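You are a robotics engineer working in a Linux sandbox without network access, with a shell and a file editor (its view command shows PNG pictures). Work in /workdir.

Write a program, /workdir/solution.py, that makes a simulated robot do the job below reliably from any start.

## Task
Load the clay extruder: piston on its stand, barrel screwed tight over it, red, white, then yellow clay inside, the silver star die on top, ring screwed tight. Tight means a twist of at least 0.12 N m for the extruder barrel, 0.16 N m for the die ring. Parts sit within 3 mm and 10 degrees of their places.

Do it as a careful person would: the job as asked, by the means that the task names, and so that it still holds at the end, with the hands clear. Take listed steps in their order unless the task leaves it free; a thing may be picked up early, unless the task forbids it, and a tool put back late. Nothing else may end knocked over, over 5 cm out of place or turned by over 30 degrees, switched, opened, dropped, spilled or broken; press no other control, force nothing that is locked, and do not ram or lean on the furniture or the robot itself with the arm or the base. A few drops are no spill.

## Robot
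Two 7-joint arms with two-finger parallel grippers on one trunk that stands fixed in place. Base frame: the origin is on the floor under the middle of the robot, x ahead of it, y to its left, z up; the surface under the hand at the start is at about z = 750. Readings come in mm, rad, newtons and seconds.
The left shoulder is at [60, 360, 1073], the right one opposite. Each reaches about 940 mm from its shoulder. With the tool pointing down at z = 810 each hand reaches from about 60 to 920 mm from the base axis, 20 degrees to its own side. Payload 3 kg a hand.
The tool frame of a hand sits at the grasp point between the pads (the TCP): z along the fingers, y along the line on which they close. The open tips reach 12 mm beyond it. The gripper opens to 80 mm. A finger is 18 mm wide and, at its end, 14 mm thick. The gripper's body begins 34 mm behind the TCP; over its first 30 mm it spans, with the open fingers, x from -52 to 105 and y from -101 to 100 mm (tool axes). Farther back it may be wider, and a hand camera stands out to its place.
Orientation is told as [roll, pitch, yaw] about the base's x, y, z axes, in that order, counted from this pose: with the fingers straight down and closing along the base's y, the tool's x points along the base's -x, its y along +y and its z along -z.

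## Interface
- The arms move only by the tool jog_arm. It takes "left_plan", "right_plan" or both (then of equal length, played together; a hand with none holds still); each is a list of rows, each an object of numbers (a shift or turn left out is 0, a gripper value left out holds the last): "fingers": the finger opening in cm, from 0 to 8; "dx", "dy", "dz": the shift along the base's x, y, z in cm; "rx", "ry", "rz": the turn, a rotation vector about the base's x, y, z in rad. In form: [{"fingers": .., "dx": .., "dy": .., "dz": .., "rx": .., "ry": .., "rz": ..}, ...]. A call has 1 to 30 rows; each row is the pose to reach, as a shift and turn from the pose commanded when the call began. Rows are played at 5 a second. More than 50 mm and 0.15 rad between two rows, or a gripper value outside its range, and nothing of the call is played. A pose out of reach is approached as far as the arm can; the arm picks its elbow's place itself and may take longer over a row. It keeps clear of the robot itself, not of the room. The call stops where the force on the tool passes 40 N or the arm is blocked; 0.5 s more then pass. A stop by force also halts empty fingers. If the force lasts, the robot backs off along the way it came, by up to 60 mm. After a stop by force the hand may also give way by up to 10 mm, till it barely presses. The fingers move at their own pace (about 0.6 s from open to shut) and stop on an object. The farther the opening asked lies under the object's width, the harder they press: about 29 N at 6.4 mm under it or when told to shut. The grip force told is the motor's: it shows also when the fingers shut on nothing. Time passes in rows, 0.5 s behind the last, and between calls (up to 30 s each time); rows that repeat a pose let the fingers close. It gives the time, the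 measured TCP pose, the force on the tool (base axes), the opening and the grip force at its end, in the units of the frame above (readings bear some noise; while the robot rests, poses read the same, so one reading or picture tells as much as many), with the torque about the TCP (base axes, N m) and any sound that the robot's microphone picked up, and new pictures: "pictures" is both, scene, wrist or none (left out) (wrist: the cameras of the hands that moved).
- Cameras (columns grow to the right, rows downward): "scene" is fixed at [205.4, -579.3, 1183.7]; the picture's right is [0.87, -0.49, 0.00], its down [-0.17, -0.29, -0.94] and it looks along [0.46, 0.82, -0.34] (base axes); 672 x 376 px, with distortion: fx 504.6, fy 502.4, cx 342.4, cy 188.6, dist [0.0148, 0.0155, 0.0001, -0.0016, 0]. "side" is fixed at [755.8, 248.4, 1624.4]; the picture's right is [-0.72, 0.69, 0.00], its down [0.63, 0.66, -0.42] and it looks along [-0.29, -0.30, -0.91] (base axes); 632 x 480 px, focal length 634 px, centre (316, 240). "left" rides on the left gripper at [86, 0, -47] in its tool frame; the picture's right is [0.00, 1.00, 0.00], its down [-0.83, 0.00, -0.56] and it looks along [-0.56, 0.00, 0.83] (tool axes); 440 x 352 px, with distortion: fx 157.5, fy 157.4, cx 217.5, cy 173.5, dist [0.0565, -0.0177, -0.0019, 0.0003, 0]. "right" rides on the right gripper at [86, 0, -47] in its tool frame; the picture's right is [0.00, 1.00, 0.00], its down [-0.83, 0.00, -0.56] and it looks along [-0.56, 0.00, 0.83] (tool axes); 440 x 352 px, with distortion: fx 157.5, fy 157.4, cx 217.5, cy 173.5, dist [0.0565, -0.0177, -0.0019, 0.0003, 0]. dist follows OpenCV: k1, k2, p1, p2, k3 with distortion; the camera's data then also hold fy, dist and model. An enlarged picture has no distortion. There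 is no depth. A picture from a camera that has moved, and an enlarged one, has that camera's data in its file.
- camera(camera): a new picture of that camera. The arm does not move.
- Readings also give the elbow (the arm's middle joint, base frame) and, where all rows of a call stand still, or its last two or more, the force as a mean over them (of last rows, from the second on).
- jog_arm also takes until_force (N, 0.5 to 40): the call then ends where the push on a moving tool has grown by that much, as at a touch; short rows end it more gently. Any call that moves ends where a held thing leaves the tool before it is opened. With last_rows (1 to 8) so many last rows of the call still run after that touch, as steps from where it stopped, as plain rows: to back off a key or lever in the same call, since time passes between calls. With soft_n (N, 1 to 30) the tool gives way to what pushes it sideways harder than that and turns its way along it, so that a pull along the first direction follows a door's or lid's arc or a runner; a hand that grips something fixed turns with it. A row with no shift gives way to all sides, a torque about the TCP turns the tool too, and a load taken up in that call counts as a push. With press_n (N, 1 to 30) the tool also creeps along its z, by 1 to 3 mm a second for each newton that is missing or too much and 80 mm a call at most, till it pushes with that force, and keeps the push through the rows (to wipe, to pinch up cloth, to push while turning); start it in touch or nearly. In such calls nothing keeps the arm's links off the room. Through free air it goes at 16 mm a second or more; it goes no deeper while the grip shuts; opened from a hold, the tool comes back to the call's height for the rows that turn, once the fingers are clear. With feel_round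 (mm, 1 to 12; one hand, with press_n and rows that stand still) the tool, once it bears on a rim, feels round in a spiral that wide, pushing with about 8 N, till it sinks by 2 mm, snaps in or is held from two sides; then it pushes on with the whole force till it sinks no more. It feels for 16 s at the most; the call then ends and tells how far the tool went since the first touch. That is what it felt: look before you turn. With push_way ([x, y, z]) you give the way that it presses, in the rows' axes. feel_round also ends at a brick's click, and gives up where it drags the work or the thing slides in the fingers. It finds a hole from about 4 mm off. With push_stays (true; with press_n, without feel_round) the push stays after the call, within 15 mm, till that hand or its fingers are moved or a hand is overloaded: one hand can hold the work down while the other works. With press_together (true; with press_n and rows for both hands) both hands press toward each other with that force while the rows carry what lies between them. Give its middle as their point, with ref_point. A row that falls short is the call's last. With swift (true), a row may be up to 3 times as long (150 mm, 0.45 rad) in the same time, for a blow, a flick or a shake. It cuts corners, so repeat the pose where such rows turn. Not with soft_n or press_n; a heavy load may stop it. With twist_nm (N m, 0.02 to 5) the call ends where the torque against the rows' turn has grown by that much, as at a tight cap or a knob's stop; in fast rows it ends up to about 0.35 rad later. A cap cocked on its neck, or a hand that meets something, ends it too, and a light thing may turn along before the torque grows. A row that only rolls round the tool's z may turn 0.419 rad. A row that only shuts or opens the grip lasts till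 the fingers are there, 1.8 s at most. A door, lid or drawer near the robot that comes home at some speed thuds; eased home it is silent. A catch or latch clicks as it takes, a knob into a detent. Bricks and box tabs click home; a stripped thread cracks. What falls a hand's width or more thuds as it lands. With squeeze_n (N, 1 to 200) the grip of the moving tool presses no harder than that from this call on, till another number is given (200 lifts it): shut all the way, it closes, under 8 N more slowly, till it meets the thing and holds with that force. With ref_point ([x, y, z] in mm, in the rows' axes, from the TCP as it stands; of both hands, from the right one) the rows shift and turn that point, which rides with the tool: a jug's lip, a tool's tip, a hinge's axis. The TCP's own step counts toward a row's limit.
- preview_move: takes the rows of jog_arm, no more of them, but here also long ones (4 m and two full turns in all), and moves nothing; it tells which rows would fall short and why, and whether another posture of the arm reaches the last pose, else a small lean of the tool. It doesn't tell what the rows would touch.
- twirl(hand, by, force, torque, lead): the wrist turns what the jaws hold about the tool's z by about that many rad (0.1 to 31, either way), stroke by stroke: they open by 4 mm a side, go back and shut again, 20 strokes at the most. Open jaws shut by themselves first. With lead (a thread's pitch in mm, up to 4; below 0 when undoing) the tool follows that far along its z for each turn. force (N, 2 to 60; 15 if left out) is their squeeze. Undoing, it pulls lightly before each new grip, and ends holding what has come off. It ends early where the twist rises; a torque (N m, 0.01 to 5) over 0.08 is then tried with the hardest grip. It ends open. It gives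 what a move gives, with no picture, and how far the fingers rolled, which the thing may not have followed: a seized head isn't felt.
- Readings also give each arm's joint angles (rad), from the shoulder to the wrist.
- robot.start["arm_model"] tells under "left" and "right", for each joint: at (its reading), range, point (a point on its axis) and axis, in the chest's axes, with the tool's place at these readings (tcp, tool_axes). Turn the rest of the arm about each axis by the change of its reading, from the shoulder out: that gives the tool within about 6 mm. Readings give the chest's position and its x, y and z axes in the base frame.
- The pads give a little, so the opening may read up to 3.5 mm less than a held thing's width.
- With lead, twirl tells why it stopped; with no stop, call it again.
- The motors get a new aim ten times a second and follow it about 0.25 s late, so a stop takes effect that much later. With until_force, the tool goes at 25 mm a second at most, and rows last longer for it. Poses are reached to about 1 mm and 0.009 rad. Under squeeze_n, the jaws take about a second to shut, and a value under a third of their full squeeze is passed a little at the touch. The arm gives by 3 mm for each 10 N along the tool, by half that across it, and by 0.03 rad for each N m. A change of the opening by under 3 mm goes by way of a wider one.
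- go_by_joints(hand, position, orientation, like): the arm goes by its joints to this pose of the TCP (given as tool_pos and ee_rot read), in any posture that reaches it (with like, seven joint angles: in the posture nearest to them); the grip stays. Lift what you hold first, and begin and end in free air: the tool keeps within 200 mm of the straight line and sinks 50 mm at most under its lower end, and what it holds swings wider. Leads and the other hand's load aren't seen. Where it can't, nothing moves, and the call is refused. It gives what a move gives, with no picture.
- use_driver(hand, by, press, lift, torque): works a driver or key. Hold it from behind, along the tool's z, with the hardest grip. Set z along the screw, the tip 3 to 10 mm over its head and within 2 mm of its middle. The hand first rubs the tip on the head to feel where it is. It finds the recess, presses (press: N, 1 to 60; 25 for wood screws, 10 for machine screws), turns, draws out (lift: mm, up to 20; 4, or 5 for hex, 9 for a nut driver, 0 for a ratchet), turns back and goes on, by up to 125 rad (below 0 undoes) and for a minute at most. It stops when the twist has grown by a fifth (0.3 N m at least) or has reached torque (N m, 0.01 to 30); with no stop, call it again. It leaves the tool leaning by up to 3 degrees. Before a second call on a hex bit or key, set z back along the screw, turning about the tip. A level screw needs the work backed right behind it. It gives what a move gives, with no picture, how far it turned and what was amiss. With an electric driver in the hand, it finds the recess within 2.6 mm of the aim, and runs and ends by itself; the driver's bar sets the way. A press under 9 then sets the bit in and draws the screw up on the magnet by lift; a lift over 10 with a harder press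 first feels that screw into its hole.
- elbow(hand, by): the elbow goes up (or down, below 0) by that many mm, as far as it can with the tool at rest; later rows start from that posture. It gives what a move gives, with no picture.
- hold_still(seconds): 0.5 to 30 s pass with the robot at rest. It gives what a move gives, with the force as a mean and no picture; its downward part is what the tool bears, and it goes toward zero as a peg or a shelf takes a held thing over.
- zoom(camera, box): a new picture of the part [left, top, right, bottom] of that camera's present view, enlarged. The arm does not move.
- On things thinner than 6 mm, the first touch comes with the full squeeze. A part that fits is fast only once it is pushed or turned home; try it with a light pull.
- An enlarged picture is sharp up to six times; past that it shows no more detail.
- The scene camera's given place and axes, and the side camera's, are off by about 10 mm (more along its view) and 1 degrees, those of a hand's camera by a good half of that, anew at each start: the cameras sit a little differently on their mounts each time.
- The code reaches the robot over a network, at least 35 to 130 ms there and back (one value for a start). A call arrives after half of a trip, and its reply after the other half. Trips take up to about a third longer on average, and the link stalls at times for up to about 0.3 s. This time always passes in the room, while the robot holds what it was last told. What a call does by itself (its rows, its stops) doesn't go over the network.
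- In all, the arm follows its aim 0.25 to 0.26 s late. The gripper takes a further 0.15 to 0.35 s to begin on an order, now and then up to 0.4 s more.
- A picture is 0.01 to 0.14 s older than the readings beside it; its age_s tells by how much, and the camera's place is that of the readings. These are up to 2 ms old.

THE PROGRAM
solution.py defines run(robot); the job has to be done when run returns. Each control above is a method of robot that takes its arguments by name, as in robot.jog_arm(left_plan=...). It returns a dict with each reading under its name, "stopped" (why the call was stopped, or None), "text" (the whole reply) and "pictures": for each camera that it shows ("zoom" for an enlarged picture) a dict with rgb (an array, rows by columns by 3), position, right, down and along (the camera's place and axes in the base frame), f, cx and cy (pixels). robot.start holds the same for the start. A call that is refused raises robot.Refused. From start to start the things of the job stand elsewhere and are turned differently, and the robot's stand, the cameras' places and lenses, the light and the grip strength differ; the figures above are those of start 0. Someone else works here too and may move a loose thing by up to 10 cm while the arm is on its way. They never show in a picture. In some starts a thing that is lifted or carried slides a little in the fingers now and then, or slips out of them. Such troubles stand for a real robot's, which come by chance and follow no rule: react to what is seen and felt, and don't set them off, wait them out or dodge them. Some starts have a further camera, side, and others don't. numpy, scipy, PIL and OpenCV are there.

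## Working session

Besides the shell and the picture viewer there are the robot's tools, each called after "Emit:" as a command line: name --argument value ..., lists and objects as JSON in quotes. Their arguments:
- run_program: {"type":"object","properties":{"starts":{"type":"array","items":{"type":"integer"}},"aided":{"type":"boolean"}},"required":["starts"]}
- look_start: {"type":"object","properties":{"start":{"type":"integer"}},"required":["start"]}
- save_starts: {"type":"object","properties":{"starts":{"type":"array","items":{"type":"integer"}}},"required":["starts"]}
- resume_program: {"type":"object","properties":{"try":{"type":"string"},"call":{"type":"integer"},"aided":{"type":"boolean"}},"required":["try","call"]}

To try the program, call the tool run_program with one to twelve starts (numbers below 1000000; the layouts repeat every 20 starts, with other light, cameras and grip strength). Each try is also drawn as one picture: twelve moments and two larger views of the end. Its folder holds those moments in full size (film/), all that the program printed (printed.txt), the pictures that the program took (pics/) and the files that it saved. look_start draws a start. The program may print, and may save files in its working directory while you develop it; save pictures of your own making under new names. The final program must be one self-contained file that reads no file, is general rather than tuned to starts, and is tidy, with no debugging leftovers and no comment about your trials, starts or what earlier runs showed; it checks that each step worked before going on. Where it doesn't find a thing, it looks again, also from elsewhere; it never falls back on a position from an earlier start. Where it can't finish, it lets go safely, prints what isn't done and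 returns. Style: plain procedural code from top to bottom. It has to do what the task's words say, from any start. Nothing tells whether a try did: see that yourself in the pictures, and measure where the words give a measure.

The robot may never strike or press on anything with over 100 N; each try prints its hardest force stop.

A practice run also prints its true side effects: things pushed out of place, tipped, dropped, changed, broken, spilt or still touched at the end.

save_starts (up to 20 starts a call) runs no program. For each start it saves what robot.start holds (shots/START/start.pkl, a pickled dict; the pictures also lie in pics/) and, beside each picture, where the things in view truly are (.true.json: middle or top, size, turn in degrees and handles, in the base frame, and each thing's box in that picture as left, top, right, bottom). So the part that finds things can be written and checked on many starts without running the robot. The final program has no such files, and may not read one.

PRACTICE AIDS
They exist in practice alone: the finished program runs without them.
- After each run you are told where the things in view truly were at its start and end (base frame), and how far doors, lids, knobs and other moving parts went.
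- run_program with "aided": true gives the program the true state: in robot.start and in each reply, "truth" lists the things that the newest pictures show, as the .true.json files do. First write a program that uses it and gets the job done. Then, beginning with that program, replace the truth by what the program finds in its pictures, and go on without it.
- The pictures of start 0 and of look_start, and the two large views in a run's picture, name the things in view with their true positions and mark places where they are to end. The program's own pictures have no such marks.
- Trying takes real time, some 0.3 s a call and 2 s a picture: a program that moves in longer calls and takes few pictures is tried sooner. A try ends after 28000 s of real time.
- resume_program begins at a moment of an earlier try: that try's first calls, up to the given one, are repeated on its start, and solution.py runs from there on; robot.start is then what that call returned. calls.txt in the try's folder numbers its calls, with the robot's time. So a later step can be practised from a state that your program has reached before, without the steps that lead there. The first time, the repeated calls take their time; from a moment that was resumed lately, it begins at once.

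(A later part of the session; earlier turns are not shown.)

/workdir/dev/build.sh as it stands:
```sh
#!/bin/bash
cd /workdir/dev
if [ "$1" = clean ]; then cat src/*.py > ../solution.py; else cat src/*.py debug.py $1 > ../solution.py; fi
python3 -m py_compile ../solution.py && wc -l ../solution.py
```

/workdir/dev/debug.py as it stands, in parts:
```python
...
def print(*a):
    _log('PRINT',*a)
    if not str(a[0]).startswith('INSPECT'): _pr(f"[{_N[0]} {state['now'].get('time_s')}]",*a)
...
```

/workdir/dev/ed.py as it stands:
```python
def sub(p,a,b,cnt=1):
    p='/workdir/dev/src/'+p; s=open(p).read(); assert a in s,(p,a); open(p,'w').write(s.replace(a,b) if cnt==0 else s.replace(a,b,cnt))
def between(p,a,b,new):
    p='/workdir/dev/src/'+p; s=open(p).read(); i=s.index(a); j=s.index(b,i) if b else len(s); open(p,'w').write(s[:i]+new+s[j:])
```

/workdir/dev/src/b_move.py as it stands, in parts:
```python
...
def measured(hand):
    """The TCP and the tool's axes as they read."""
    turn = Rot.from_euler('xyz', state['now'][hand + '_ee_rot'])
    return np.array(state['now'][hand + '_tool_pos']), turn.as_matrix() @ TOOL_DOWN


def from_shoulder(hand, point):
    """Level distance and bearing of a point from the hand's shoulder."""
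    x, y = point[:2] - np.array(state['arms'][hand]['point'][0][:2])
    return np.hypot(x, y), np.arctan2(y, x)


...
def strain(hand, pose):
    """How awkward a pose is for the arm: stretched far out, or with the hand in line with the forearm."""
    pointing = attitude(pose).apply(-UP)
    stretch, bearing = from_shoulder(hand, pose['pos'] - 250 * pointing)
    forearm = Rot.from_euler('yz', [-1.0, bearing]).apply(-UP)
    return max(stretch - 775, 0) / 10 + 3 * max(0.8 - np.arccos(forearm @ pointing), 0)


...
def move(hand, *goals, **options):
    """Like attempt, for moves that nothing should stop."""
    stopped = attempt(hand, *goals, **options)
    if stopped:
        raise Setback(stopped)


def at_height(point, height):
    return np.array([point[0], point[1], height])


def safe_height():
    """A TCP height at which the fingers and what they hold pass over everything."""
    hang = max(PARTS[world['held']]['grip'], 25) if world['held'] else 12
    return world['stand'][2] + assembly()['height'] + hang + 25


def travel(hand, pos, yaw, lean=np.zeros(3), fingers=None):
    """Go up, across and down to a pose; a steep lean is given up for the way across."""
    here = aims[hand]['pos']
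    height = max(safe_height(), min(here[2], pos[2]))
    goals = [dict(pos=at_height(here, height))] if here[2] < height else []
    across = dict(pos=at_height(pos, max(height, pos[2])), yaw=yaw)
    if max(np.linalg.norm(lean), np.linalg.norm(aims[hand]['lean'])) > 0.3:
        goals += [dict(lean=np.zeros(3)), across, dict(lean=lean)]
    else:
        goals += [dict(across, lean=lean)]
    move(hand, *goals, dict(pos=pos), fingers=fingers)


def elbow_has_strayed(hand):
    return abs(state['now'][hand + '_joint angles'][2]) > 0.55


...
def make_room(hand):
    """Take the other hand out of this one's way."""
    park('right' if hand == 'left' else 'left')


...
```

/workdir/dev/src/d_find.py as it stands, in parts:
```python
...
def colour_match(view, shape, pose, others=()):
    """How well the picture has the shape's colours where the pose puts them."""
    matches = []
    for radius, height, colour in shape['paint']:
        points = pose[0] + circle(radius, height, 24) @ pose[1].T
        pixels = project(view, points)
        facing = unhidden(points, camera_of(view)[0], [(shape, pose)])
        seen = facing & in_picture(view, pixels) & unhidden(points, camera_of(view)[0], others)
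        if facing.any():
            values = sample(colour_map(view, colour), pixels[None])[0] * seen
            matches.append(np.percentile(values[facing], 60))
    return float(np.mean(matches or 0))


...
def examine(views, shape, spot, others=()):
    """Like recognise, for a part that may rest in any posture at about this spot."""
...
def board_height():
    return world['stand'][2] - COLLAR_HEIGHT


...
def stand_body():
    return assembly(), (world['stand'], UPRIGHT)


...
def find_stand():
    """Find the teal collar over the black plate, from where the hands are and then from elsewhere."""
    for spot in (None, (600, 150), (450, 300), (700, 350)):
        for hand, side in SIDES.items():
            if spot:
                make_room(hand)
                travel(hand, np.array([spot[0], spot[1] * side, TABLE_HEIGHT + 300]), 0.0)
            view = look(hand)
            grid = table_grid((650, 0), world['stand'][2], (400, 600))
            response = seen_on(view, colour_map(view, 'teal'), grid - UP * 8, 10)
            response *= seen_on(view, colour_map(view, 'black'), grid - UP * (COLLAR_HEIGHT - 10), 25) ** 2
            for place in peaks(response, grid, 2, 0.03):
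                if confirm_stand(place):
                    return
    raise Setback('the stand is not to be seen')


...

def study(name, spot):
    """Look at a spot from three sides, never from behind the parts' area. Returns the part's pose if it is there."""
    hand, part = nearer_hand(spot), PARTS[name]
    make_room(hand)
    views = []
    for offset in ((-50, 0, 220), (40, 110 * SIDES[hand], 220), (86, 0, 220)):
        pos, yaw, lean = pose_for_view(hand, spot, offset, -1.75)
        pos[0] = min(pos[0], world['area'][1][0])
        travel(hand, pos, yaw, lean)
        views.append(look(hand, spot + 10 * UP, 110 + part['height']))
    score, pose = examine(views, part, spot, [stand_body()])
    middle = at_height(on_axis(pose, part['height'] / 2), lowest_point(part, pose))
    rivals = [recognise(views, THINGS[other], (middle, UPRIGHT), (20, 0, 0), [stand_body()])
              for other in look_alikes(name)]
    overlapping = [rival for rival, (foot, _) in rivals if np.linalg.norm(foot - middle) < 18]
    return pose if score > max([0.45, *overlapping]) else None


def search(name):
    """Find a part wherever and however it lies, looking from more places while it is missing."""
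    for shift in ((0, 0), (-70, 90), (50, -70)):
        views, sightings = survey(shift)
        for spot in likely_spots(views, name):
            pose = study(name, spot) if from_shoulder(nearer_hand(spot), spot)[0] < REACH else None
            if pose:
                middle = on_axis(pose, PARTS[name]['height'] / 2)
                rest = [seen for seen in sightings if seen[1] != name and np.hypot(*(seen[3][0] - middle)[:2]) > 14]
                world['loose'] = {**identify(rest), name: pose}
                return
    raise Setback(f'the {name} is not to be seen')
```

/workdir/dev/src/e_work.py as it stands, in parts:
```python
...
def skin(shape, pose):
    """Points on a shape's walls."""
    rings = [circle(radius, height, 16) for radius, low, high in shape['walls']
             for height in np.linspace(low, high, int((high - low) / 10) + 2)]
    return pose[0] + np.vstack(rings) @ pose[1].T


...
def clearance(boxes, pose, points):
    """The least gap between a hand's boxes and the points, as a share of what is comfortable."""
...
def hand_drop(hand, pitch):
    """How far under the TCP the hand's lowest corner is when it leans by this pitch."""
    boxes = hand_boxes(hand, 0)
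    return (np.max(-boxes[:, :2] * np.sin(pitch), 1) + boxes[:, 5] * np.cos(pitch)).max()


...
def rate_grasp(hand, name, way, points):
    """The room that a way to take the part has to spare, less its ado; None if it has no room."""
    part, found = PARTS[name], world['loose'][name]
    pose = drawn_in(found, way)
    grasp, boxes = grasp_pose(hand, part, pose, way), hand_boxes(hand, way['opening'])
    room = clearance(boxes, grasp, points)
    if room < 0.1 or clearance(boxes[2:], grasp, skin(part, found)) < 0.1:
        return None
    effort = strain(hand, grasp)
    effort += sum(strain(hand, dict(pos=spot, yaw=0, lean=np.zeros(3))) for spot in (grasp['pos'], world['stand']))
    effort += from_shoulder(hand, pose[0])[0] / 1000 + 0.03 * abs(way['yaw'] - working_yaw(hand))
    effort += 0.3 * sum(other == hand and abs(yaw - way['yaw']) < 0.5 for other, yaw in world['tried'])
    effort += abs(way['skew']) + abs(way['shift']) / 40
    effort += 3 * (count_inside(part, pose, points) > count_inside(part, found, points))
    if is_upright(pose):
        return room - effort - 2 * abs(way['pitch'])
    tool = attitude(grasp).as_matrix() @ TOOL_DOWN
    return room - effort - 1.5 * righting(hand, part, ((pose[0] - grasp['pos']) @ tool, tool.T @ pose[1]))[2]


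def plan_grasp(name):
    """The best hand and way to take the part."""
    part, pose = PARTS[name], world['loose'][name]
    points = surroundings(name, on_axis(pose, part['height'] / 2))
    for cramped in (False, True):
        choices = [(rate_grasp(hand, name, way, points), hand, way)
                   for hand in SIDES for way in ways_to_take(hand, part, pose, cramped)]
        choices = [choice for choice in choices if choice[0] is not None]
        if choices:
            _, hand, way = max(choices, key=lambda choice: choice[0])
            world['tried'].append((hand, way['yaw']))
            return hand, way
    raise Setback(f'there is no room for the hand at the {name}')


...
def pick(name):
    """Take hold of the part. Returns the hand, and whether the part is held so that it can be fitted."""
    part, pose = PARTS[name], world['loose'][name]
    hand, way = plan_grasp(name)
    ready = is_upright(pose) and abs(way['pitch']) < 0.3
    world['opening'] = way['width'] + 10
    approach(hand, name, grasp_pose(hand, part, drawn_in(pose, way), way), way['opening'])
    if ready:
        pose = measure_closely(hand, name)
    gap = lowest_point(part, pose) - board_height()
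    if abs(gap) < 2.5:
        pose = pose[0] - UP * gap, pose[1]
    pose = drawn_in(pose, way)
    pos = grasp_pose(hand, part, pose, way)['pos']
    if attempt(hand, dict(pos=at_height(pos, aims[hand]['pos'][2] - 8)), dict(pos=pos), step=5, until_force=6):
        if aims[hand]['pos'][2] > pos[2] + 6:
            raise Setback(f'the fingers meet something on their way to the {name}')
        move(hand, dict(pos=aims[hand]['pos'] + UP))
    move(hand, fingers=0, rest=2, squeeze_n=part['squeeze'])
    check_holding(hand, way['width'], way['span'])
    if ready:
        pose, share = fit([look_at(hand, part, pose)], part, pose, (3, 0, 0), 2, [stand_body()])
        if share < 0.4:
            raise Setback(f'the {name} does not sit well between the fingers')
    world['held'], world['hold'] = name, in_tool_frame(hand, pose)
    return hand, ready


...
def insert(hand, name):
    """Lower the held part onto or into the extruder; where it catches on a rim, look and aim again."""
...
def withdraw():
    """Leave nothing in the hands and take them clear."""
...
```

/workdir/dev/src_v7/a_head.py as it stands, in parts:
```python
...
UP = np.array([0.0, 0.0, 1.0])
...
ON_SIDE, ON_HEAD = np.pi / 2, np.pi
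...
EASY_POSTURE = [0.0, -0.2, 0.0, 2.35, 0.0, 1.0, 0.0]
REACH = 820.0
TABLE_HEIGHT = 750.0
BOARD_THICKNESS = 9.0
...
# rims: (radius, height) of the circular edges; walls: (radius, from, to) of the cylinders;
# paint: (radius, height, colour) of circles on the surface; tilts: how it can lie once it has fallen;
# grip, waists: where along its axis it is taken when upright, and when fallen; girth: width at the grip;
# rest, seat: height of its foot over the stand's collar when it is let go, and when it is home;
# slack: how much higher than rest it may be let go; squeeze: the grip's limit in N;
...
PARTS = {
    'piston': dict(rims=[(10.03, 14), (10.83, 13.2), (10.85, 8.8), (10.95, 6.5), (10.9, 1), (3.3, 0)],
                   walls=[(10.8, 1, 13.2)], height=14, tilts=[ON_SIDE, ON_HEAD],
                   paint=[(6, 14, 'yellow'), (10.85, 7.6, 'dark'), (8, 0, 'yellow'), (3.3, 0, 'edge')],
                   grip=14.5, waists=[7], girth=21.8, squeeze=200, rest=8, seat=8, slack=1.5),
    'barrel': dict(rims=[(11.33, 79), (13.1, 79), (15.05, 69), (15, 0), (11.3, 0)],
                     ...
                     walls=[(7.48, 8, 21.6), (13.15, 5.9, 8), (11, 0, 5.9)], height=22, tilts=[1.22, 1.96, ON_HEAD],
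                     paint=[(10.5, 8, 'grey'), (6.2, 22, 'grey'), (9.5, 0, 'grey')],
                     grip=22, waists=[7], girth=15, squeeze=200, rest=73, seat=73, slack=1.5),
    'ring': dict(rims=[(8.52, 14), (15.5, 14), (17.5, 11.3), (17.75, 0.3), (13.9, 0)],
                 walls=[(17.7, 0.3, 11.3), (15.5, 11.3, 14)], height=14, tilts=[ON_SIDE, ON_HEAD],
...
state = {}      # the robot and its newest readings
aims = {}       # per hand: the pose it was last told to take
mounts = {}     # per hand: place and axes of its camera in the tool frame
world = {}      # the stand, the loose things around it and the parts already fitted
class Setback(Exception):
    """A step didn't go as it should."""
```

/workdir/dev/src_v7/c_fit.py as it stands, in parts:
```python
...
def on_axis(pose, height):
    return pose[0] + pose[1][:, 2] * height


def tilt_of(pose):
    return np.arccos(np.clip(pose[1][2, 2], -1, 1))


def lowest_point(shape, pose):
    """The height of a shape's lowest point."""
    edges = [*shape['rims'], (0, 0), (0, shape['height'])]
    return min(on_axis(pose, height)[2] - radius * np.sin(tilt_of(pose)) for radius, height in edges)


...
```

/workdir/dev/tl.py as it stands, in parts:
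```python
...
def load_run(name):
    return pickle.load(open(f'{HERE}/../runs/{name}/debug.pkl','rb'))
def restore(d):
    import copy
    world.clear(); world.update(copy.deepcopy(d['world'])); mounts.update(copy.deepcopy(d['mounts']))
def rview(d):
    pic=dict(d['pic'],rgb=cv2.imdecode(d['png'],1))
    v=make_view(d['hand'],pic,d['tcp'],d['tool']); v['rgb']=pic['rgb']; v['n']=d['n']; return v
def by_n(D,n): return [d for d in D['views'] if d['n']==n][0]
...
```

View /workdir/view/die_side.png

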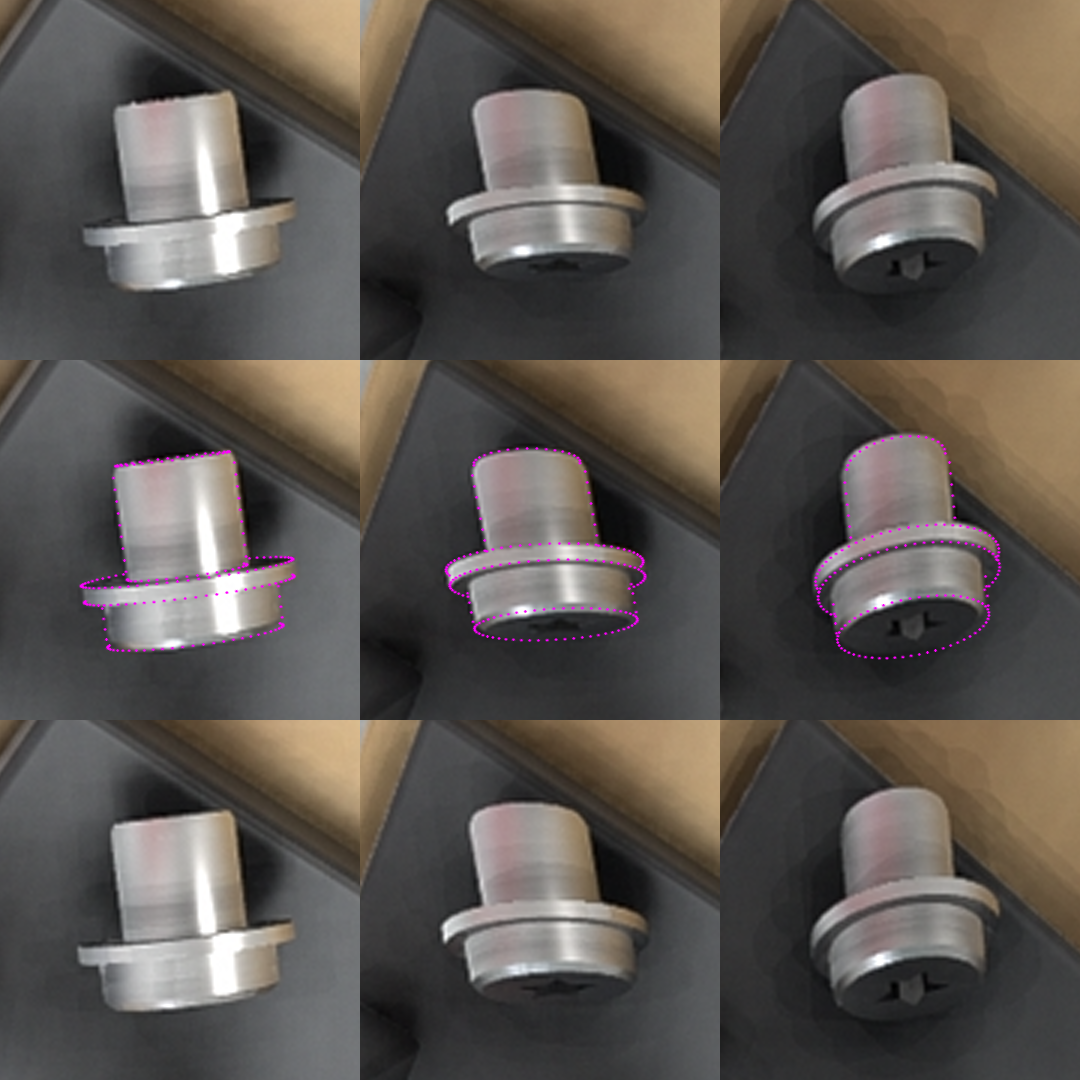

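```bash
cd /workdir/dev; python3 - <<'E'
from ed import *
sub('a_head.py','''# paint: (radius, height, colour) of circles on the surface; tilts: how it can lie once it has fallen;
''','''# paint: (radius, height, colour) of circles on the surface; tilts: how it can lie once it has fallen;
# flanks: the paint that counts while a shiny part lies on its side and its ends mirror the ground;
''')
sub('a_head.py','''(9.5, 0, 'grey')],
''','''(9.5, 0, 'grey')],
                     flanks=[(7.48, 13, 'grey'), (7.48, 19, 'grey'), (11, 2.5, 'grey')],
''')
sub('a_head.py',"REACH = 820.0\n","EASY_REACH, FULL_REACH = 775.0, 930.0\n")
sub('d_find.py','''    matches = []
    for radius, height, colour in shape['paint']:''','''    matches = []
    on_side = 'flanks' in shape and abs(tilt_of(pose) - ON_SIDE) < 0.6
    for radius, height, colour in shape['flanks' if on_side else 'paint']:''')
sub('b_move.py',"max(stretch - 775, 0) / 10","max(stretch - EASY_REACH, 0) / 10")
between('b_move.py',"def travel(","def elbow_has_strayed",
'''def within_reach(hand, point):
    """The point, drawn toward the shoulder until the upright hand gets there with ease."""
    stretch, bearing = from_shoulder(hand, point)
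    return point - Rot.from_euler('z', bearing).apply([max(stretch - EASY_REACH, 0), 0, 0])


def travel(hand, pos, yaw, lean=np.zeros(3), fingers=None):
    """Go up, across and down to a pose; a steep lean is given up for the way across."""
    here = aims[hand]['pos']
    height = max(safe_height(), min(here[2], pos[2]))
    start, end = at_height(here, max(height, here[2])), at_height(pos, max(height, pos[2]))
    goals = [dict(pos=start)] if here[2] < height else []
    if max(np.linalg.norm(lean), np.linalg.norm(aims[hand]['lean'])) > 0.3:
        goals += [dict(pos=within_reach(hand, start), lean=np.zeros(3)), dict(pos=within_reach(hand, end), yaw=yaw)]
    move(hand, *goals, dict(pos=end, yaw=yaw, lean=lean), dict(pos=pos), fingers=fingers)


''')
between('d_find.py','''def study(name, spot):''',"    make_room(hand)\n    views = []",
'''def study(name, spot):
    """Look at a spot from three places, none of them behind the stand. Returns the part's pose if it is there."""
    hand, part = 'left' if spot[1] > world['stand'][1] else 'right', PARTS[name]
''')
sub('d_find.py','''        pos[0] = min(pos[0], world['area'][1][0])
        travel(hand, pos, yaw, lean)''','''        pos[0] = min(pos[0], world['area'][1][0])
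        travel(hand, within_reach(hand, pos), yaw, lean)''')
sub('d_find.py',"[0] < REACH else None","[0] < FULL_REACH else None")
sub('e_work.py','''    room = clearance(boxes, grasp, points)
    if room < 0.1 or clearance(boxes[2:], grasp, skin(part, found)) < 0.1:
        return None
    effort = strain(hand, grasp)
    effort += sum(strain(hand, dict(pos=spot, yaw=0, lean=np.zeros(3))) for spot in (grasp['pos'], world['stand']))
''','''    room, effort = clearance(boxes, grasp, points), strain(hand, grasp)
    if room < 0.1 or effort > 4.5 or clearance(boxes[2:], grasp, skin(part, found)) < 0.1:
        return None
    effort += strain(hand, dict(pos=world['stand'], yaw=0, lean=np.zeros(3)))
''')
sub('e_work.py','''    """The room that a way to take the part has to spare, less its ado; None if it has no room."""''','''    """The room that a way to take the part has to spare, less its ado; None if it lacks room or reach."""''')
sub('e_work.py',"there is no room for the hand at the {name}","no hand can get at the {name}")
sub('e_work.py','''        if aims[hand]['pos'][2] > pos[2] + 6:
''','''        # A part beside the board is taken as low as the board lets the fingers go.
        if aims[hand]['pos'][2] > max(pos[2] + 6, board_height() + hand_drop(hand, way['pitch']) + 2):
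''')
E
python3 - <<'E'
import sys; sys.path.insert(0,'/workdir/dev')
from tl import *
D=load_run('036_start208')
for ns,spot in (([325,327,329],[742,-73,759.]),([365,367,369],[735,-66,759.]),([399,401,403],[733,-80,759.]),([332,334,336],[773,86,759.]),([338,340,342],[783,244,759.])):
    ds=[by_n(D,n) for n in ns]; restore(ds[0]); views=[rview(d) for d in ds]; part=PARTS['star die']
    spot=np.array(spot)
    for k in range(2):
        t=time.time(); q,p=examine(views,part,spot,[stand_body()]); mid=on_axis(p,11)
        print(k,round(q,2),mid,p[1][:,2],round(lowest_point(part,p),1),round(time.time()-t,1))
        spot=at_height(mid,lowest_point(part,p))
E
```

```text
0 0.68 [724.74 -73.89 781.79] [ 0.61 -0.69 -0.4 ] 770.9 9.1
1 0.69 [724.72 -73.89 781.78] [ 0.61 -0.68 -0.4 ] 770.9 11.0
0 0.7 [724.87 -73.91 781.84] [ 0.61 -0.68 -0.4 ] 770.9 9.5
1 0.71 [724.89 -73.93 781.86] [ 0.61 -0.68 -0.4 ] 770.9 10.0
0 0.71 [725.1  -74.07 781.77] [ 0.61 -0.69 -0.4 ] 770.9 9.0
1 0.71 [725.11 -74.08 781.78] [ 0.61 -0.69 -0.4 ] 770.9 8.6
0 0.28 [773.6   91.51 767.85] [ 1.    0.01 -0.05] 754.8 9.5
1 0.26 [774.61 104.23 783.92] [ 1.    0.01 -0.07] 771.0 9.3
0 0.2 [775.3  244.81 748.4 ] [-0.39  0.69  0.6 ] 733.0 9.1
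1 0.17 [792.78 238.35 715.18] [ 0.02  0.92 -0.39] 704.2 9.2
```

```bash
cd /workdir/dev; cat > t30.py <<'E'
# colour score of lying dies in recorded views: flats against flanks
from tl import *
part=PARTS['star die']; flat={k:v for k,v in part.items() if k!='flanks'}
for run in sorted(os.listdir('../runs')):
    if run[:3] not in('023','024','025','026','027','028','029','030','033') or not os.path.exists(f'../runs/{run}/debug.pkl'): continue
    try: D=load_run(run)
    except Exception as e: continue
    rows=[]
    for d in D['views']:
        for f in d['fits']:
            if f[0]=='examine' and f[1]['height']==22 and abs(tilt_of(f[2])-ON_SIDE)<0.6 and f[4]>0.4:
                mounts.update(f[5]); v=rview(d)
                rows.append(f"{d['n']}:t{tilt_of(f[2]):.1f} z{lowest_point(part,f[2]):.0f} {colour_match(v,flat,f[2]):.2f}>{colour_match(v,part,f[2]):.2f}")
    if rows: print(run,' | '.join(rows[:9]))
E
python3 t30.py
```

```text
(no output)
```

```bash
cd /workdir/runs; grep -l "examine" */log.txt | tr '\n' ' '; echo; grep -E "STUDY star die.*array" */log.txt | cut -c1-170 | head -20; ls */debug.pkl | wc -l
```

```text
019_start7/log.txt 020_start7/log.txt 021_start10/log.txt 021_start11/log.txt 021_start12/log.txt 021_start13/log.txt 021_start14/log.txt 021_start2/log.txt 021_start8/log.txt 021_start9/log.txt 022_start12/log.txt 022_start15/log.txt 022_start16/log.txt 022_start17/log.txt 022_start18/log.txt 022_start19/log.txt 022_start20/log.txt 022_start8/log.txt 023_start21/log.txt 023_start23/log.txt 023_start26/log.txt 023_start29/log.txt 023_start33/log.txt 023_start39/log.txt 024_start21/log.txt 024_start23/log.txt 024_start26/log.txt 024_start29/log.txt 024_start33/log.txt 024_start39/log.txt 025_start21/log.txt 025_start23/log.txt 025_start26/log.txt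 025_start29/log.txt 025_start33/log.txt 025_start39/log.txt 027_start28/log.txt 027_start30/log.txt 027_start34/log.txt 027_start35/log.txt 030_start36/log.txt 030_start37/log.txt 030_start38/log.txt 030_start40/log.txt 030_start41/log.txt 030_start42/log.txt 030_start43/log.txt 030_start44/log.txt 033_start116/log.txt 033_start200/log.txt 034_start116/log.txt 035_start207/log.txt 035_start208/log.txt 035_start209/log.txt 035_start210/log.txt 035_start211/log.txt 036_start208/log.txt 036_start209/log.txt 036_start210/log.txt 036_start212/log.txt 036_start213/log.txt 036_start214/log.txt 
027_start28/log.txt:     STUDY star die [ 664. -148.  759.] -> (array([ 664.3, -147.2,  770.5]), array([-0., -0.,  1.]))
030_start41/log.txt:     STUDY star die [ 679. -175.  758.] -> (array([ 680.8, -175.2,  769.3]), array([-0., -0.,  1.]))
033_start200/log.txt:     STUDY star die [ 696. -145.  758.] -> (array([ 693.8, -144.7,  768.6]), array([ 0., -0.,  1.]))
88
```

```bash
cd /workdir/dev; cat > z3.py <<'E'

_insert0=insert; _DROPPED=set(); _RNG=[None]; _ARM=[None]; _call1=call; _MISS=[0]; _search0=search; _plan1=plan_grasp
class _GiveUp(Exception): pass
def call(name,**kw):
    if _ARM[0] and name=='jog_arm':
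        hand,part=_ARM[0]; rows=kw.get(hand+'_plan')
        if rows and len(rows)>6:
            _ARM[0]=None; k=min(int(_RNG[0].integers(4,9)),len(rows)-3)
            rows[k]['fingers']=(PARTS[part]['girth']+8)/10; kw[hand+'_plan']=rows[:k+3]
            _call1(name,**kw)
            raise Setback(f"DROP row {k} at {np.round(measured(hand)[0]-world['stand']).tolist()}")
    return _call1(name,**kw)
def insert(hand,name):
    if _RNG[0] is None: _RNG[0]=np.random.default_rng(int(abs(state['robot'].start['left_tool_pos'][0])*10))
    if name not in _DROPPED:
        _DROPPED.add(name)
        if 'clay' not in name or _RNG[0].random()<0.1: _ARM[0]=hand,name
    return _insert0(hand,name)
def _counted(f):
    def g(name):
        try: return f(name)
        except Setback as e:
            _MISS[0]+=1
            if _MISS[0]>2: print('GIVE UP',e); raise SystemExit
            raise
    return g
search=_counted(_search0); plan_grasp=_counted(_plan1)
_run1=_run0
def _run0(robot):
    try: _run1(robot)
    except SystemExit: withdraw()
E
./build.sh z3.py; cp -r src src_v8
```

```text
1376 ../solution.py
```

Emit:
run_program --starts '[220,221,222,223,224,225,226,227]' --aided true

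```text
start 220: the program ran to its end; ended at 541 s after 256 calls; force stops 0; side effects: none; picture: runs/037_start220/film.png
truly, at the start (base frame, mm): piston middle [739.0, 104.0, 766.0], turned 81.0 degrees; clay slug middle [601.0, 109.0, 767.0], turned -100.0 degrees; clay slug middle [594.0, -111.0, 767.0], turned -56.0 degrees; clay slug middle [664.0, 182.0, 767.0], turned -147.0 degrees; star die middle [698.0, -138.0, 770.0], turned -134.0 degrees; extruder barrel middle [597.0, 32.0, 798.0], turned -24.0 degrees; die ring middle [599.0, 188.0, 766.0], turned -43.0 degrees; square die middle [635.0, -148.0, 770.0], turned -90.0 degrees; extruder stand middle [705.0, 20.0, 809.0], turned -90.0 degrees; clay work board middle [670.0, 20.0, 754.0], turned -90.0 degrees; scale power key middle [781.0, -324.0, 772.0], slid to -0.0 (shut 0.0, open 2.0); notebook middle [615.0, 385.0, 756.0], turned 7.0 degrees; scale tare key middle [778.0, -418.0, 772.0], slid to -0.0 (shut 0.0, open 2.0)
truly, at the end (base frame, mm): piston middle [638.0, -11.0, 770.0], turned 43.0 degrees; clay slug middle [601.0, 109.0, 767.0], turned -100.0 degrees; clay slug middle [594.0, -111.0, 767.0], turned -56.0 degrees; clay slug middle [664.0, 182.0, 767.0], turned -147.0 degrees; star die middle [698.0, -138.0, 770.0], turned -134.0 degrees; extruder barrel middle [597.0, 32.0, 798.0], turned -24.0 degrees; die ring middle [599.0, 188.0, 766.0], turned -43.0 degrees; notebook middle [615.0, 385.0, 756.0], turned 7.0 degrees; scale tare key middle [778.0, -418.0, 772.0], slid to -0.0 (shut 0.0, open 2.0); scale power key middle [781.0, -324.0, 772.0], slid to -0.0 (shut 0.0, open 2.0); square die middle [635.0, -148.0, 770.0], turned -90.0 degrees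; unbaked clay toadstool middle [850.0, 400.0, 782.0], turned -70.0 degrees; digital scale middle [848.0, -373.0, 762.0], turned -92.0 degrees; baking tile middle [850.0, 400.0, 753.0], turned -87.0 degrees; catalyst bottle cap middle [900.0, -545.0, 854.0], turned -105.0 degrees
truly, parts that move: scale power key slides from 0 (shut) to 2 (open) mm: -0 at the start, -0 to -0 on the way, -0 at the end; scale tare key slides from 0 (shut) to 2 (open) mm: -0 at the start, -0 to -0 on the way, -0 at the end; top pedestal drawer slides from 0 (shut) to 455 (open) mm: 0 at the start, 0 to 0 on the way, 0 at the end
[41 65.9] Setback with the piston: DROP row 4 at [15.0, 34.0, 65.0]
[212 431.0] Setback with the piston: no hand can get at the piston
[234 479.1] Setback with the piston: no hand can get at the piston
[254 523.6] GIVE UP no hand can get at the piston

start 221: the program ran to its end; ended at 848 s after 435 calls; force stops 0; side effects: none; picture: runs/037_start221/film.png
truly, at the start (base frame, mm): piston middle [605.0, -49.0, 766.0], turned -86.0 degrees; clay slug middle [658.0, -124.0, 767.0], turned -112.0 degrees; clay slug middle [592.0, -124.0, 767.0], turned -20.0 degrees; clay slug middle [606.0, 15.0, 767.0], turned -6.0 degrees; star die middle [678.0, -174.0, 770.0], turned -72.0 degrees; extruder barrel middle [666.0, 84.0, 798.0], turned 104.0 degrees; die ring middle [744.0, 96.0, 766.0], turned -4.0 degrees; notebook middle [615.0, 335.0, 756.0], turned 7.0 degrees; square die middle [635.0, -198.0, 770.0], turned -90.0 degrees; unbaked clay toadstool middle [850.0, 350.0, 782.0], turned -70.0 degrees; microfibre cloth middle [865.0, 168.0, 761.0], its own corners [[789.0, 251.0, 753.0], [785.0, 241.0, 759.0], [773.0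, 236.0, 762.0], [795.0, 252.0, 770.0]], 27% lying open; baking tile middle [850.0, 350.0, 753.0], turned -87.0 degrees; extruder stand middle [705.0, -30.0, 809.0], turned -90.0 degrees; clay work board middle [670.0, -30.0, 754.0], turned -90.0 degrees
truly, at the end (base frame, mm): piston middle [700.0, -28.0, 859.0], turned -126.0 degrees; clay slug middle [699.0, -28.0, 874.0], turned -97.0 degrees; clay slug middle [700.0, -29.0, 890.0], turned -6.0 degrees; clay slug middle [700.0, -28.0, 906.0], turned -5.0 degrees; star die middle [700.0, -28.0, 928.0], turned -99.0 degrees; extruder barrel middle [700.0, -29.0, 884.0], turned 111.0 degrees; die ring middle [700.0, -29.0, 922.0], turned -139.0 degrees; notebook middle [615.0, 335.0, 756.0], turned 7.0 degrees; square die middle [635.0, -198.0, 770.0], turned -90.0 degrees; scale power key middle [781.0, -374.0, 772.0], slid to -0.0 (shut 0.0, open 2.0); unbaked clay toadstool middle [850.0, 350.0, 782.0], turned -70.0 degrees; digital scale middle [848.0, -423.0, 762.0], turned -92.0 degrees; baking tile middle [850.0, 350.0, 753.0], turned -87.0 degrees
truly, parts that move: top pedestal drawer slides from 0 (shut) to 455 (open) mm: 0 at the start, 0 to 0 on the way, 0 at the end; scale power key slides from 0 (shut) to 2 (open) mm: -0 at the start, -0 to -0 on the way, -0 at the end; dial turns from 0 (shut) to 355 (open) degrees: 0 at the start, 0 to 0 on the way, 0 at the end; scale tare key slides from 0 (shut) to 2 (open) mm: -0 at the start, -0 to -0 on the way, -0 at the end; middle pedestal drawer slides from 0 (shut) to 455 (open) mm: 0 at the start, 0 to 0 on the way, 0 at the end
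[41 67.0] Setback with the piston: DROP row 6 at [-43.0, -9.0, 66.0]
[123 217.7] Setback with the barrel: DROP row 5 at [1.0, -1.0, 99.0]
[212 358.7] Setback with the star die: DROP row 5 at [-8.0, -34.0, 129.0]
[236 406.1] Setback with the star die: the star die is not as it was seen
[284 496.6] Setback with the ring: DROP row 6 at [-1.0, -1.0, 135.0]
[434 843.1] The extruder is loaded.

start 222: the program ran to its end; ended at 748 s after 395 calls; force stops 0; side effects: none; picture: runs/037_start222/film.png
truly, at the start (base frame, mm): piston middle [593.0, 148.0, 766.0], turned 100.0 degrees; clay slug middle [676.0, 139.0, 767.0], turned -142.0 degrees; clay slug middle [610.0, 23.0, 767.0], turned -144.0 degrees; clay slug middle [720.0, -151.0, 767.0], turned -83.0 degrees; star die middle [621.0, -83.0, 770.0], turned -16.0 degrees; extruder barrel middle [723.0, 131.0, 798.0], turned -112.0 degrees; die ring middle [609.0, 87.0, 766.0], turned 12.0 degrees; square die middle [635.0, -148.0, 770.0], turned -90.0 degrees; notebook middle [615.0, 385.0, 756.0], turned 7.0 degrees; extruder stand middle [705.0, 20.0, 809.0], turned -90.0 degrees; clay work board middle [670.0, 20.0, 754.0], turned -90.0 degrees; scale power key middle [781.0, -324.0, 772.0], slid to -0.0 (shut 0.0, open 2.0); scale tare key middle [778.0, -418.0, 772.0], slid to -0.0 (shut 0.0, open 2.0); unbaked clay toadstool middle [850.0, 400.0, 782.0], turned -70.0 degrees; microfibre cloth middle [865.0, 218.0, 761.0], its own corners [[789.0, 301.0, 753.0], [785.0, 291.0, 759.0], [773.0, 286.0, 762.0], [795.0, 302.0, 770.0]], 27% lying open; digital scale middle [848.0, -373.0, 762.0], turned -92.0 degrees
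truly, at the end (base frame, mm): piston middle [700.0, 19.0, 859.0], turned -26.0 degrees; clay slug middle [699.0, 19.0, 874.0], turned -173.0 degrees; clay slug middle [700.0, 19.0, 890.0], turned -148.0 degrees; clay slug middle [699.0, 19.0, 906.0], turned -84.0 degrees; star die middle [700.0, 19.0, 928.0], turned -3.0 degrees; extruder barrel middle [700.0, 19.0, 884.0], turned -114.0 degrees; die ring middle [700.0, 19.0, 922.0], turned -90.0 degrees; notebook middle [615.0, 385.0, 756.0], turned 7.0 degrees; scale tare key middle [778.0, -418.0, 772.0], slid to -0.0 (shut 0.0, open 2.0); scale power key middle [781.0, -324.0, 772.0], slid to -0.0 (shut 0.0, open 2.0); square die middle [635.0, -148.0, 770.0], turned -90.0 degrees; unbaked clay toadstool middle [850.0, 400.0, 782.0], turned -70.0 degrees; digital scale middle [848.0, -373.0, 762.0], turned -92.0 degrees; baking tile middle [850.0, 400.0, 753.0], turned -87.0 degrees; catalyst bottle cap middle [900.0, -545.0, 854.0], turned -105.0 degrees
truly, parts that move: scale power key slides from 0 (shut) to 2 (open) mm: -0 at the start, -0 to -0 on the way, -0 at the end; scale tare key slides from 0 (shut) to 2 (open) mm: -0 at the start, -0 to -0 on the way, -0 at the end; top pedestal drawer slides from 0 (shut) to 455 (open) mm: 0 at the start, 0 to 0 on the way, 0 at the end
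[41 68.1] Setback with the piston: DROP row 4 at [-25.0, 31.0, 66.0]
[90 150.0] Setback with the barrel: DROP row 5 at [1.0, 0.0, 100.0]
[127 230.6] Setback with the red clay: DROP row 5 at [0.0, 1.0, 128.0]
[208 344.8] Setback with the star die: DROP row 7 at [0.0, 1.0, 123.0]
[243 400.9] Setback with the ring: DROP row 6 at [-21.0, 13.0, 146.0]
[394 743.8] The extruder is loaded.

start 223: the program ran to its end; ended at 738 s after 387 calls; force stops 0; side effects: none; picture: runs/037_start223/film.png
truly, at the start (base frame, mm): piston middle [606.0, 47.0, 766.0], turned 68.0 degrees; clay slug middle [694.0, -71.0, 767.0], turned -12.0 degrees; clay slug middle [617.0, -11.0, 767.0], turned -164.0 degrees; clay slug middle [622.0, -70.0, 767.0], turned 131.0 degrees; star die middle [727.0, -128.0, 770.0], turned -158.0 degrees; extruder barrel middle [734.0, 170.0, 798.0], turned 36.0 degrees; die ring middle [668.0, 118.0, 766.0], turned 73.0 degrees; square die middle [635.0, -148.0, 770.0], turned -90.0 degrees; notebook middle [615.0, 385.0, 756.0], turned 7.0 degrees; extruder stand middle [705.0, 20.0, 809.0], turned -90.0 degrees; clay work board middle [670.0, 20.0, 754.0], turned -90.0 degrees; scale power key middle [781.0, -324.0, 772.0], slid to -0.0 (shut 0.0, open 2.0)
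truly, at the end (base frame, mm): piston middle [700.0, 19.0, 859.0], turned 58.0 degrees; clay slug middle [699.0, 19.0, 874.0], turned 2.0 degrees; clay slug middle [700.0, 19.0, 890.0], turned -172.0 degrees; clay slug middle [700.0, 19.0, 906.0], turned 155.0 degrees; star die middle [700.0, 19.0, 928.0], turned -123.0 degrees; extruder barrel middle [700.0, 19.0, 884.0], turned 76.0 degrees; die ring middle [700.0, 19.0, 922.0], turned -30.0 degrees; notebook middle [615.0, 385.0, 756.0], turned 7.0 degrees; scale tare key middle [778.0, -418.0, 772.0], slid to -0.0 (shut 0.0, open 2.0); scale power key middle [781.0, -324.0, 772.0], slid to -0.0 (shut 0.0, open 2.0); square die middle [636.0, -149.0, 770.0], turned -90.0 degrees; unbaked clay toadstool middle [850.0, 400.0, 782.0], turned -70.0 degrees; digital scale middle [848.0, -373.0, 762.0], turned -92.0 degrees; baking tile middle [850.0, 400.0, 753.0], turned -87.0 degrees; catalyst bottle cap middle [900.0, -545.0, 854.0], turned -105.0 degrees
truly, parts that move: scale power key slides from 0 (shut) to 2 (open) mm: -0 at the start, -0 to -0 on the way, -0 at the end; scale tare key slides from 0 (shut) to 2 (open) mm: -0 at the start, -0 to -0 on the way, -0 at the end; top pedestal drawer slides from 0 (shut) to 455 (open) mm: 0 at the start, 0 to 0 on the way, 0 at the end; middle pedestal drawer slides from 0 (shut) to 455 (open) mm: 0 at the start, 0 to 0 on the way, 0 at the end
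[41 70.0] Setback with the piston: DROP row 4 at [-38.0, 11.0, 66.0]
[123 222.8] Setback with the barrel: DROP row 5 at [-0.0, 0.0, 99.0]
[276 510.0] Setback with the star die: DROP row 8 at [0.0, 0.0, 122.0]
[327 607.5] Setback with the ring: DROP row 6 at [0.0, -1.0, 145.0]
[386 733.2] The extruder is loaded.

start 224: the program ran to its end; ended at 736 s after 384 calls; force stops 0; side effects: none; picture: runs/037_start224/film.png
truly, at the start (base frame, mm): piston middle [595.0, -129.0, 766.0], turned -85.0 degrees; clay slug middle [632.0, -3.0, 767.0], turned 18.0 degrees; clay slug middle [603.0, -45.0, 767.0], turned 32.0 degrees; clay slug middle [621.0, 39.0, 767.0], turned -145.0 degrees; star die middle [729.0, -156.0, 770.0], turned -122.0 degrees; extruder barrel middle [604.0, 103.0, 798.0], turned -85.0 degrees; die ring middle [670.0, 188.0, 766.0], turned -90.0 degrees; square die middle [635.0, -148.0, 770.0], turned -90.0 degrees; extruder stand middle [705.0, 20.0, 809.0], turned -90.0 degrees; clay work board middle [670.0, 20.0, 754.0], turned -90.0 degrees; notebook middle [615.0, 385.0, 756.0], turned 7.0 degrees; scale power key middle [781.0, -324.0, 772.0], slid to -0.0 (shut 0.0, open 2.0)
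truly, at the end (base frame, mm): piston middle [700.0, 19.0, 859.0], turned -61.0 degrees; clay slug middle [700.0, 18.0, 874.0], turned -13.0 degrees; clay slug middle [700.0, 19.0, 890.0], turned 141.0 degrees; clay slug middle [700.0, 19.0, 906.0], turned 133.0 degrees; star die middle [699.0, 19.0, 928.0], turned -153.0 degrees; extruder barrel middle [700.0, 19.0, 884.0], turned 23.0 degrees; die ring middle [700.0, 19.0, 922.0], turned -132.0 degrees; notebook middle [615.0, 385.0, 756.0], turned 7.0 degrees; scale power key middle [781.0, -324.0, 772.0], slid to -0.0 (shut 0.0, open 2.0); square die middle [635.0, -148.0, 770.0], turned -90.0 degrees; unbaked clay toadstool middle [850.0, 400.0, 782.0], turned -70.0 degrees; digital scale middle [848.0, -373.0, 762.0], turned -92.0 degrees; baking tile middle [850.0, 400.0, 753.0], turned -87.0 degrees; catalyst bottle cap middle [900.0, -545.0, 854.0], turned -105.0 degrees
truly, parts that move: scale power key slides from 0 (shut) to 2 (open) mm: -0 at the start, -0 to -0 on the way, -0 at the end; scale tare key slides from 0 (shut) to 2 (open) mm: -0 at the start, -0 to -0 on the way, -0 at the end; top pedestal drawer slides from 0 (shut) to 455 (open) mm: 0 at the start, 0 to 0 on the way, 0 at the end
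[42 71.4] Setback with the piston: DROP row 4 at [-42.0, -58.0, 67.0]
[92 163.1] Setback with the barrel: DROP row 5 at [-1.0, 0.0, 102.0]
[206 395.1] Setback with the white clay: DROP row 6 at [-20.0, -13.0, 129.0]
[270 504.9] Setback with the star die: DROP row 4 at [14.0, -87.0, 128.0]
[320 599.7] Setback with the ring: DROP row 5 at [-6.0, 40.0, 148.0]
[383 731.2] The extruder is loaded.

start 225: the program ran to its end; ended at 703 s after 380 calls; force stops 0; side effects: none; picture: runs/037_start225/film.png
truly, at the start (base frame, mm): piston middle [733.0, 173.0, 766.0], turned 6.0 degrees; clay slug middle [738.0, -150.0, 767.0], turned -81.0 degrees; clay slug middle [612.0, 34.0, 767.0], turned 57.0 degrees; clay slug middle [613.0, -7.0, 767.0], turned 9.0 degrees; star die middle [700.0, -148.0, 770.0], turned -90.0 degrees; extruder barrel middle [670.0, 132.0, 798.0], turned 77.0 degrees; die ring middle [607.0, 151.0, 766.0], turned 77.0 degrees; square die middle [635.0, -148.0, 770.0], turned -90.0 degrees; scale power key middle [781.0, -324.0, 772.0], slid to -0.0 (shut 0.0, open 2.0); scale tare key middle [778.0, -418.0, 772.0], slid to -0.0 (shut 0.0, open 2.0); extruder stand middle [705.0, 20.0, 809.0], turned -90.0 degrees; clay work board middle [670.0, 20.0, 754.0], turned -90.0 degrees; digital scale middle [848.0, -373.0, 762.0], turned -92.0 degrees; notebook middle [615.0, 385.0, 756.0], turned 7.0 degrees
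truly, at the end (base frame, mm): piston middle [701.0, 20.0, 859.0], turned 179.0 degrees; clay slug middle [702.0, 19.0, 874.0], turned -121.0 degrees; clay slug middle [700.0, 19.0, 890.0], turned 46.0 degrees; clay slug middle [700.0, 20.0, 906.0], turned 7.0 degrees; star die middle [701.0, 20.0, 928.0], turned -120.0 degrees; extruder barrel middle [701.0, 20.0, 884.0], turned 97.0 degrees; die ring middle [682.0, 50.0, 778.0], turned 78.0 degrees; notebook middle [615.0, 385.0, 756.0], turned 7.0 degrees; scale tare key middle [778.0, -418.0, 772.0], slid to -0.0 (shut 0.0, open 2.0); scale power key middle [781.0, -324.0, 772.0], slid to -0.0 (shut 0.0, open 2.0); square die middle [635.0, -148.0, 770.0], turned -90.0 degrees; unbaked clay toadstool middle [850.0, 400.0, 782.0], turned -70.0 degrees; digital scale middle [848.0, -373.0, 762.0], turned -92.0 degrees; baking tile middle [850.0, 400.0, 753.0], turned -87.0 degrees; catalyst bottle cap middle [900.0, -545.0, 854.0], turned -105.0 degrees
truly, parts that move: scale power key slides from 0 (shut) to 2 (open) mm: -0 at the start, -0 to -0 on the way, -0 at the end; scale tare key slides from 0 (shut) to 2 (open) mm: -0 at the start, -0 to -0 on the way, -0 at the end; top pedestal drawer slides from 0 (shut) to 455 (open) mm: 0 at the start, 0 to 0 on the way, 0 at the end
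[37 63.2] Setback with the piston: the piston is not as it was seen
[67 117.6] Setback with the piston: DROP row 4 at [5.0, 85.0, 66.0]
[144 259.8] Setback with the barrel: DROP row 5 at [0.0, -0.0, 100.0]
[182 345.2] Setback with the red clay: DROP row 4 at [19.0, -85.0, 129.0]
[266 470.7] Setback with the star die: DROP row 6 at [1.0, -2.0, 129.0]
[318 565.5] Setback with the ring: DROP row 7 at [0.0, 1.0, 135.0]
[339 597.3] Setback with the ring: no hand can get at the ring
[359 640.7] Setback with the ring: no hand can get at the ring
[379 683.5] GIVE UP no hand can get at the ring

start 226: the program ran to its end; ended at 1206 s after 562 calls; force stops 0; side effects: none; picture: runs/037_start226/film.png
truly, at the start (base frame, mm): piston middle [683.0, -246.0, 766.0], turned -39.0 degrees; clay slug middle [606.0, -141.0, 767.0], turned -127.0 degrees; clay slug middle [682.0, -195.0, 767.0], turned 69.0 degrees; clay slug middle [600.0, 42.0, 767.0], turned 8.0 degrees; star die middle [618.0, -28.0, 770.0], turned 69.0 degrees; extruder barrel middle [675.0, 31.0, 798.0], turned 40.0 degrees; die ring middle [635.0, 93.0, 766.0], turned 143.0 degrees; notebook middle [615.0, 285.0, 756.0], turned 7.0 degrees; square die middle [635.0, -248.0, 770.0], turned -90.0 degrees; extruder stand middle [705.0, -80.0, 809.0], turned -90.0 degrees; clay work board middle [670.0, -80.0, 754.0], turned -90.0 degrees; unbaked clay toadstool middle [850.0, 300.0, 782.0], turned -70.0 degrees; microfibre cloth middle [865.0, 118.0, 761.0], its own corners [[789.0, 201.0, 753.0], [785.0, 191.0, 759.0], [773.0, 186.0, 762.0], [795.0, 202.0, 770.0]], 27% lying open
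truly, at the end (base frame, mm): piston middle [700.0, -79.0, 859.0], turned -24.0 degrees; clay slug middle [699.0, -80.0, 874.0], turned -93.0 degrees; clay slug middle [701.0, -79.0, 890.0], turned 57.0 degrees; clay slug middle [700.0, -79.0, 906.0], turned 5.0 degrees; star die middle [672.0, 272.0, 774.0], turned 98.0 degrees; extruder barrel middle [700.0, -79.0, 884.0], turned 32.0 degrees; die ring middle [635.0, 93.0, 766.0], turned 143.0 degrees; notebook middle [615.0, 285.0, 756.0], turned 7.0 degrees; square die middle [635.0, -248.0, 770.0], turned -90.0 degrees; scale power key middle [781.0, -424.0, 772.0], slid to -0.0 (shut 0.0, open 2.0); scale tare key middle [778.0, -518.0, 772.0], slid to -0.0 (shut 0.0, open 2.0); unbaked clay toadstool middle [850.0, 300.0, 782.0], turned -70.0 degrees; digital scale middle [848.0, -473.0, 762.0], turned -92.0 degrees; baking tile middle [850.0, 300.0, 753.0], turned -87.0 degrees; extruder stand middle [705.0, -79.0, 809.0], turned -90.0 degrees
truly, parts that move: top pedestal drawer slides from 0 (shut) to 455 (open) mm: 0 at the start, 0 to 0 on the way, 0 at the end; scale power key slides from 0 (shut) to 2 (open) mm: -0 at the start, -0 to -0 on the way, -0 at the end; scale tare key slides from 0 (shut) to 2 (open) mm: -0 at the start, -0 to -0 on the way, -0 at the end; dial turns from 0 (shut) to 355 (open) degrees: 0 at the start, 0 to 0 on the way, 0 at the end
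[38 63.0] Setback with the piston: the piston is not as it was seen
[67 115.2] Setback with the piston: DROP row 8 at [1.0, -0.0, 50.0]
[83 131.6] Setback with the barrel: DROP row 5 at [0.0, -2.0, 102.0]
[108 186.8] Setback with the barrel: the fingers are 0.0 mm apart
[133 246.5] Setback with the barrel: the fingers are 0.0 mm apart
[289 525.0] Setback with the star die: DROP row 6 at [-1.0, 0.0, 120.0]
[379 743.9] Setback with the star die: the star die is not to be seen
[469 965.6] Setback with the star die: the star die is not to be seen
[561 1193.1] GIVE UP the star die is not to be seen

start 227: the program ran to its end; ended at 1963 s after 929 calls; force stops 0; side effects: none; picture: runs/037_start227/film.png
truly, at the start (base frame, mm): piston middle [678.0, 191.0, 766.0], turned -101.0 degrees; clay slug middle [625.0, -22.0, 767.0], turned 25.0 degrees; clay slug middle [742.0, -72.0, 767.0], turned -111.0 degrees; clay slug middle [696.0, -142.0, 767.0], turned 35.0 degrees; star die middle [628.0, 66.0, 770.0], turned 162.0 degrees; extruder barrel middle [660.0, -82.0, 798.0], turned 36.0 degrees; die ring middle [619.0, 188.0, 766.0], turned 25.0 degrees; square die middle [635.0, -148.0, 770.0], turned -90.0 degrees; notebook middle [615.0, 385.0, 756.0], turned 7.0 degrees; extruder stand middle [705.0, 20.0, 809.0], turned -90.0 degrees; scale power key middle [781.0, -324.0, 772.0], slid to -0.0 (shut 0.0, open 2.0); clay work board middle [670.0, 20.0, 754.0], turned -90.0 degrees; unbaked clay toadstool middle [850.0, 400.0, 782.0], turned -70.0 degrees; scale tare key middle [778.0, -418.0, 772.0], slid to -0.0 (shut 0.0, open 2.0); baking tile middle [850.0, 400.0, 753.0], turned -87.0 degrees; digital scale middle [848.0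, -373.0, 762.0], turned -92.0 degrees
truly, at the end (base frame, mm): piston middle [700.0, 20.0, 859.0], turned -126.0 degrees; clay slug middle [625.0, -22.0, 767.0], turned 25.0 degrees; clay slug middle [742.0, -72.0, 767.0], turned -111.0 degrees; clay slug middle [696.0, -142.0, 767.0], turned 35.0 degrees; star die middle [628.0, 66.0, 770.0], turned 162.0 degrees; extruder barrel middle [704.0, 13.0, 897.0], turned 33.0 degrees; die ring middle [619.0, 188.0, 766.0], turned 25.0 degrees; notebook middle [615.0, 385.0, 756.0], turned 7.0 degrees; scale tare key middle [778.0, -418.0, 772.0], slid to -0.0 (shut 0.0, open 2.0); scale power key middle [781.0, -324.0, 772.0], slid to -0.0 (shut 0.0, open 2.0); square die middle [635.0, -148.0, 770.0], turned -90.0 degrees; unbaked clay toadstool middle [850.0, 400.0, 782.0], turned -70.0 degrees; digital scale middle [848.0, -373.0, 762.0], turned -92.0 degrees; baking tile middle [850.0, 400.0, 753.0], turned -87.0 degrees
truly, parts that move: scale power key slides from 0 (shut) to 2 (open) mm: -0 at the start, -0 to -0 on the way, -0 at the end; scale tare key slides from 0 (shut) to 2 (open) mm: -0 at the start, -0 to -0 on the way, -0 at the end; top pedestal drawer slides from 0 (shut) to 455 (open) mm: 0 at the start, 0 to 0 on the way, 0 at the end
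[41 67.3] Setback with the piston: DROP row 4 at [-6.0, 45.0, 66.0]
[94 152.2] Setback with the barrel: DROP row 5 at [2.0, -0.0, 101.0]
[146 254.2] Setback with the barrel: the stand is not to be seen
[196 347.3] Setback with the barrel: the stand is not to be seen
[360 723.0] Setback with the barrel: the barrel is not to be seen
[410 826.5] Setback with the barrel: the stand is not to be seen
[579 1229.3] Setback with the barrel: the barrel is not to be seen
[630 1334.5] Setback with the barrel: the stand is not to be seen
[680 1428.8] Setback with the barrel: the stand is not to be seen
[730 1522.8] Setback with the barrel: the stand is not to be seen
[780 1617.6] Setback with the barrel: the stand is not to be seen
[928 1951.3] GIVE UP the barrel is not to be seen
```

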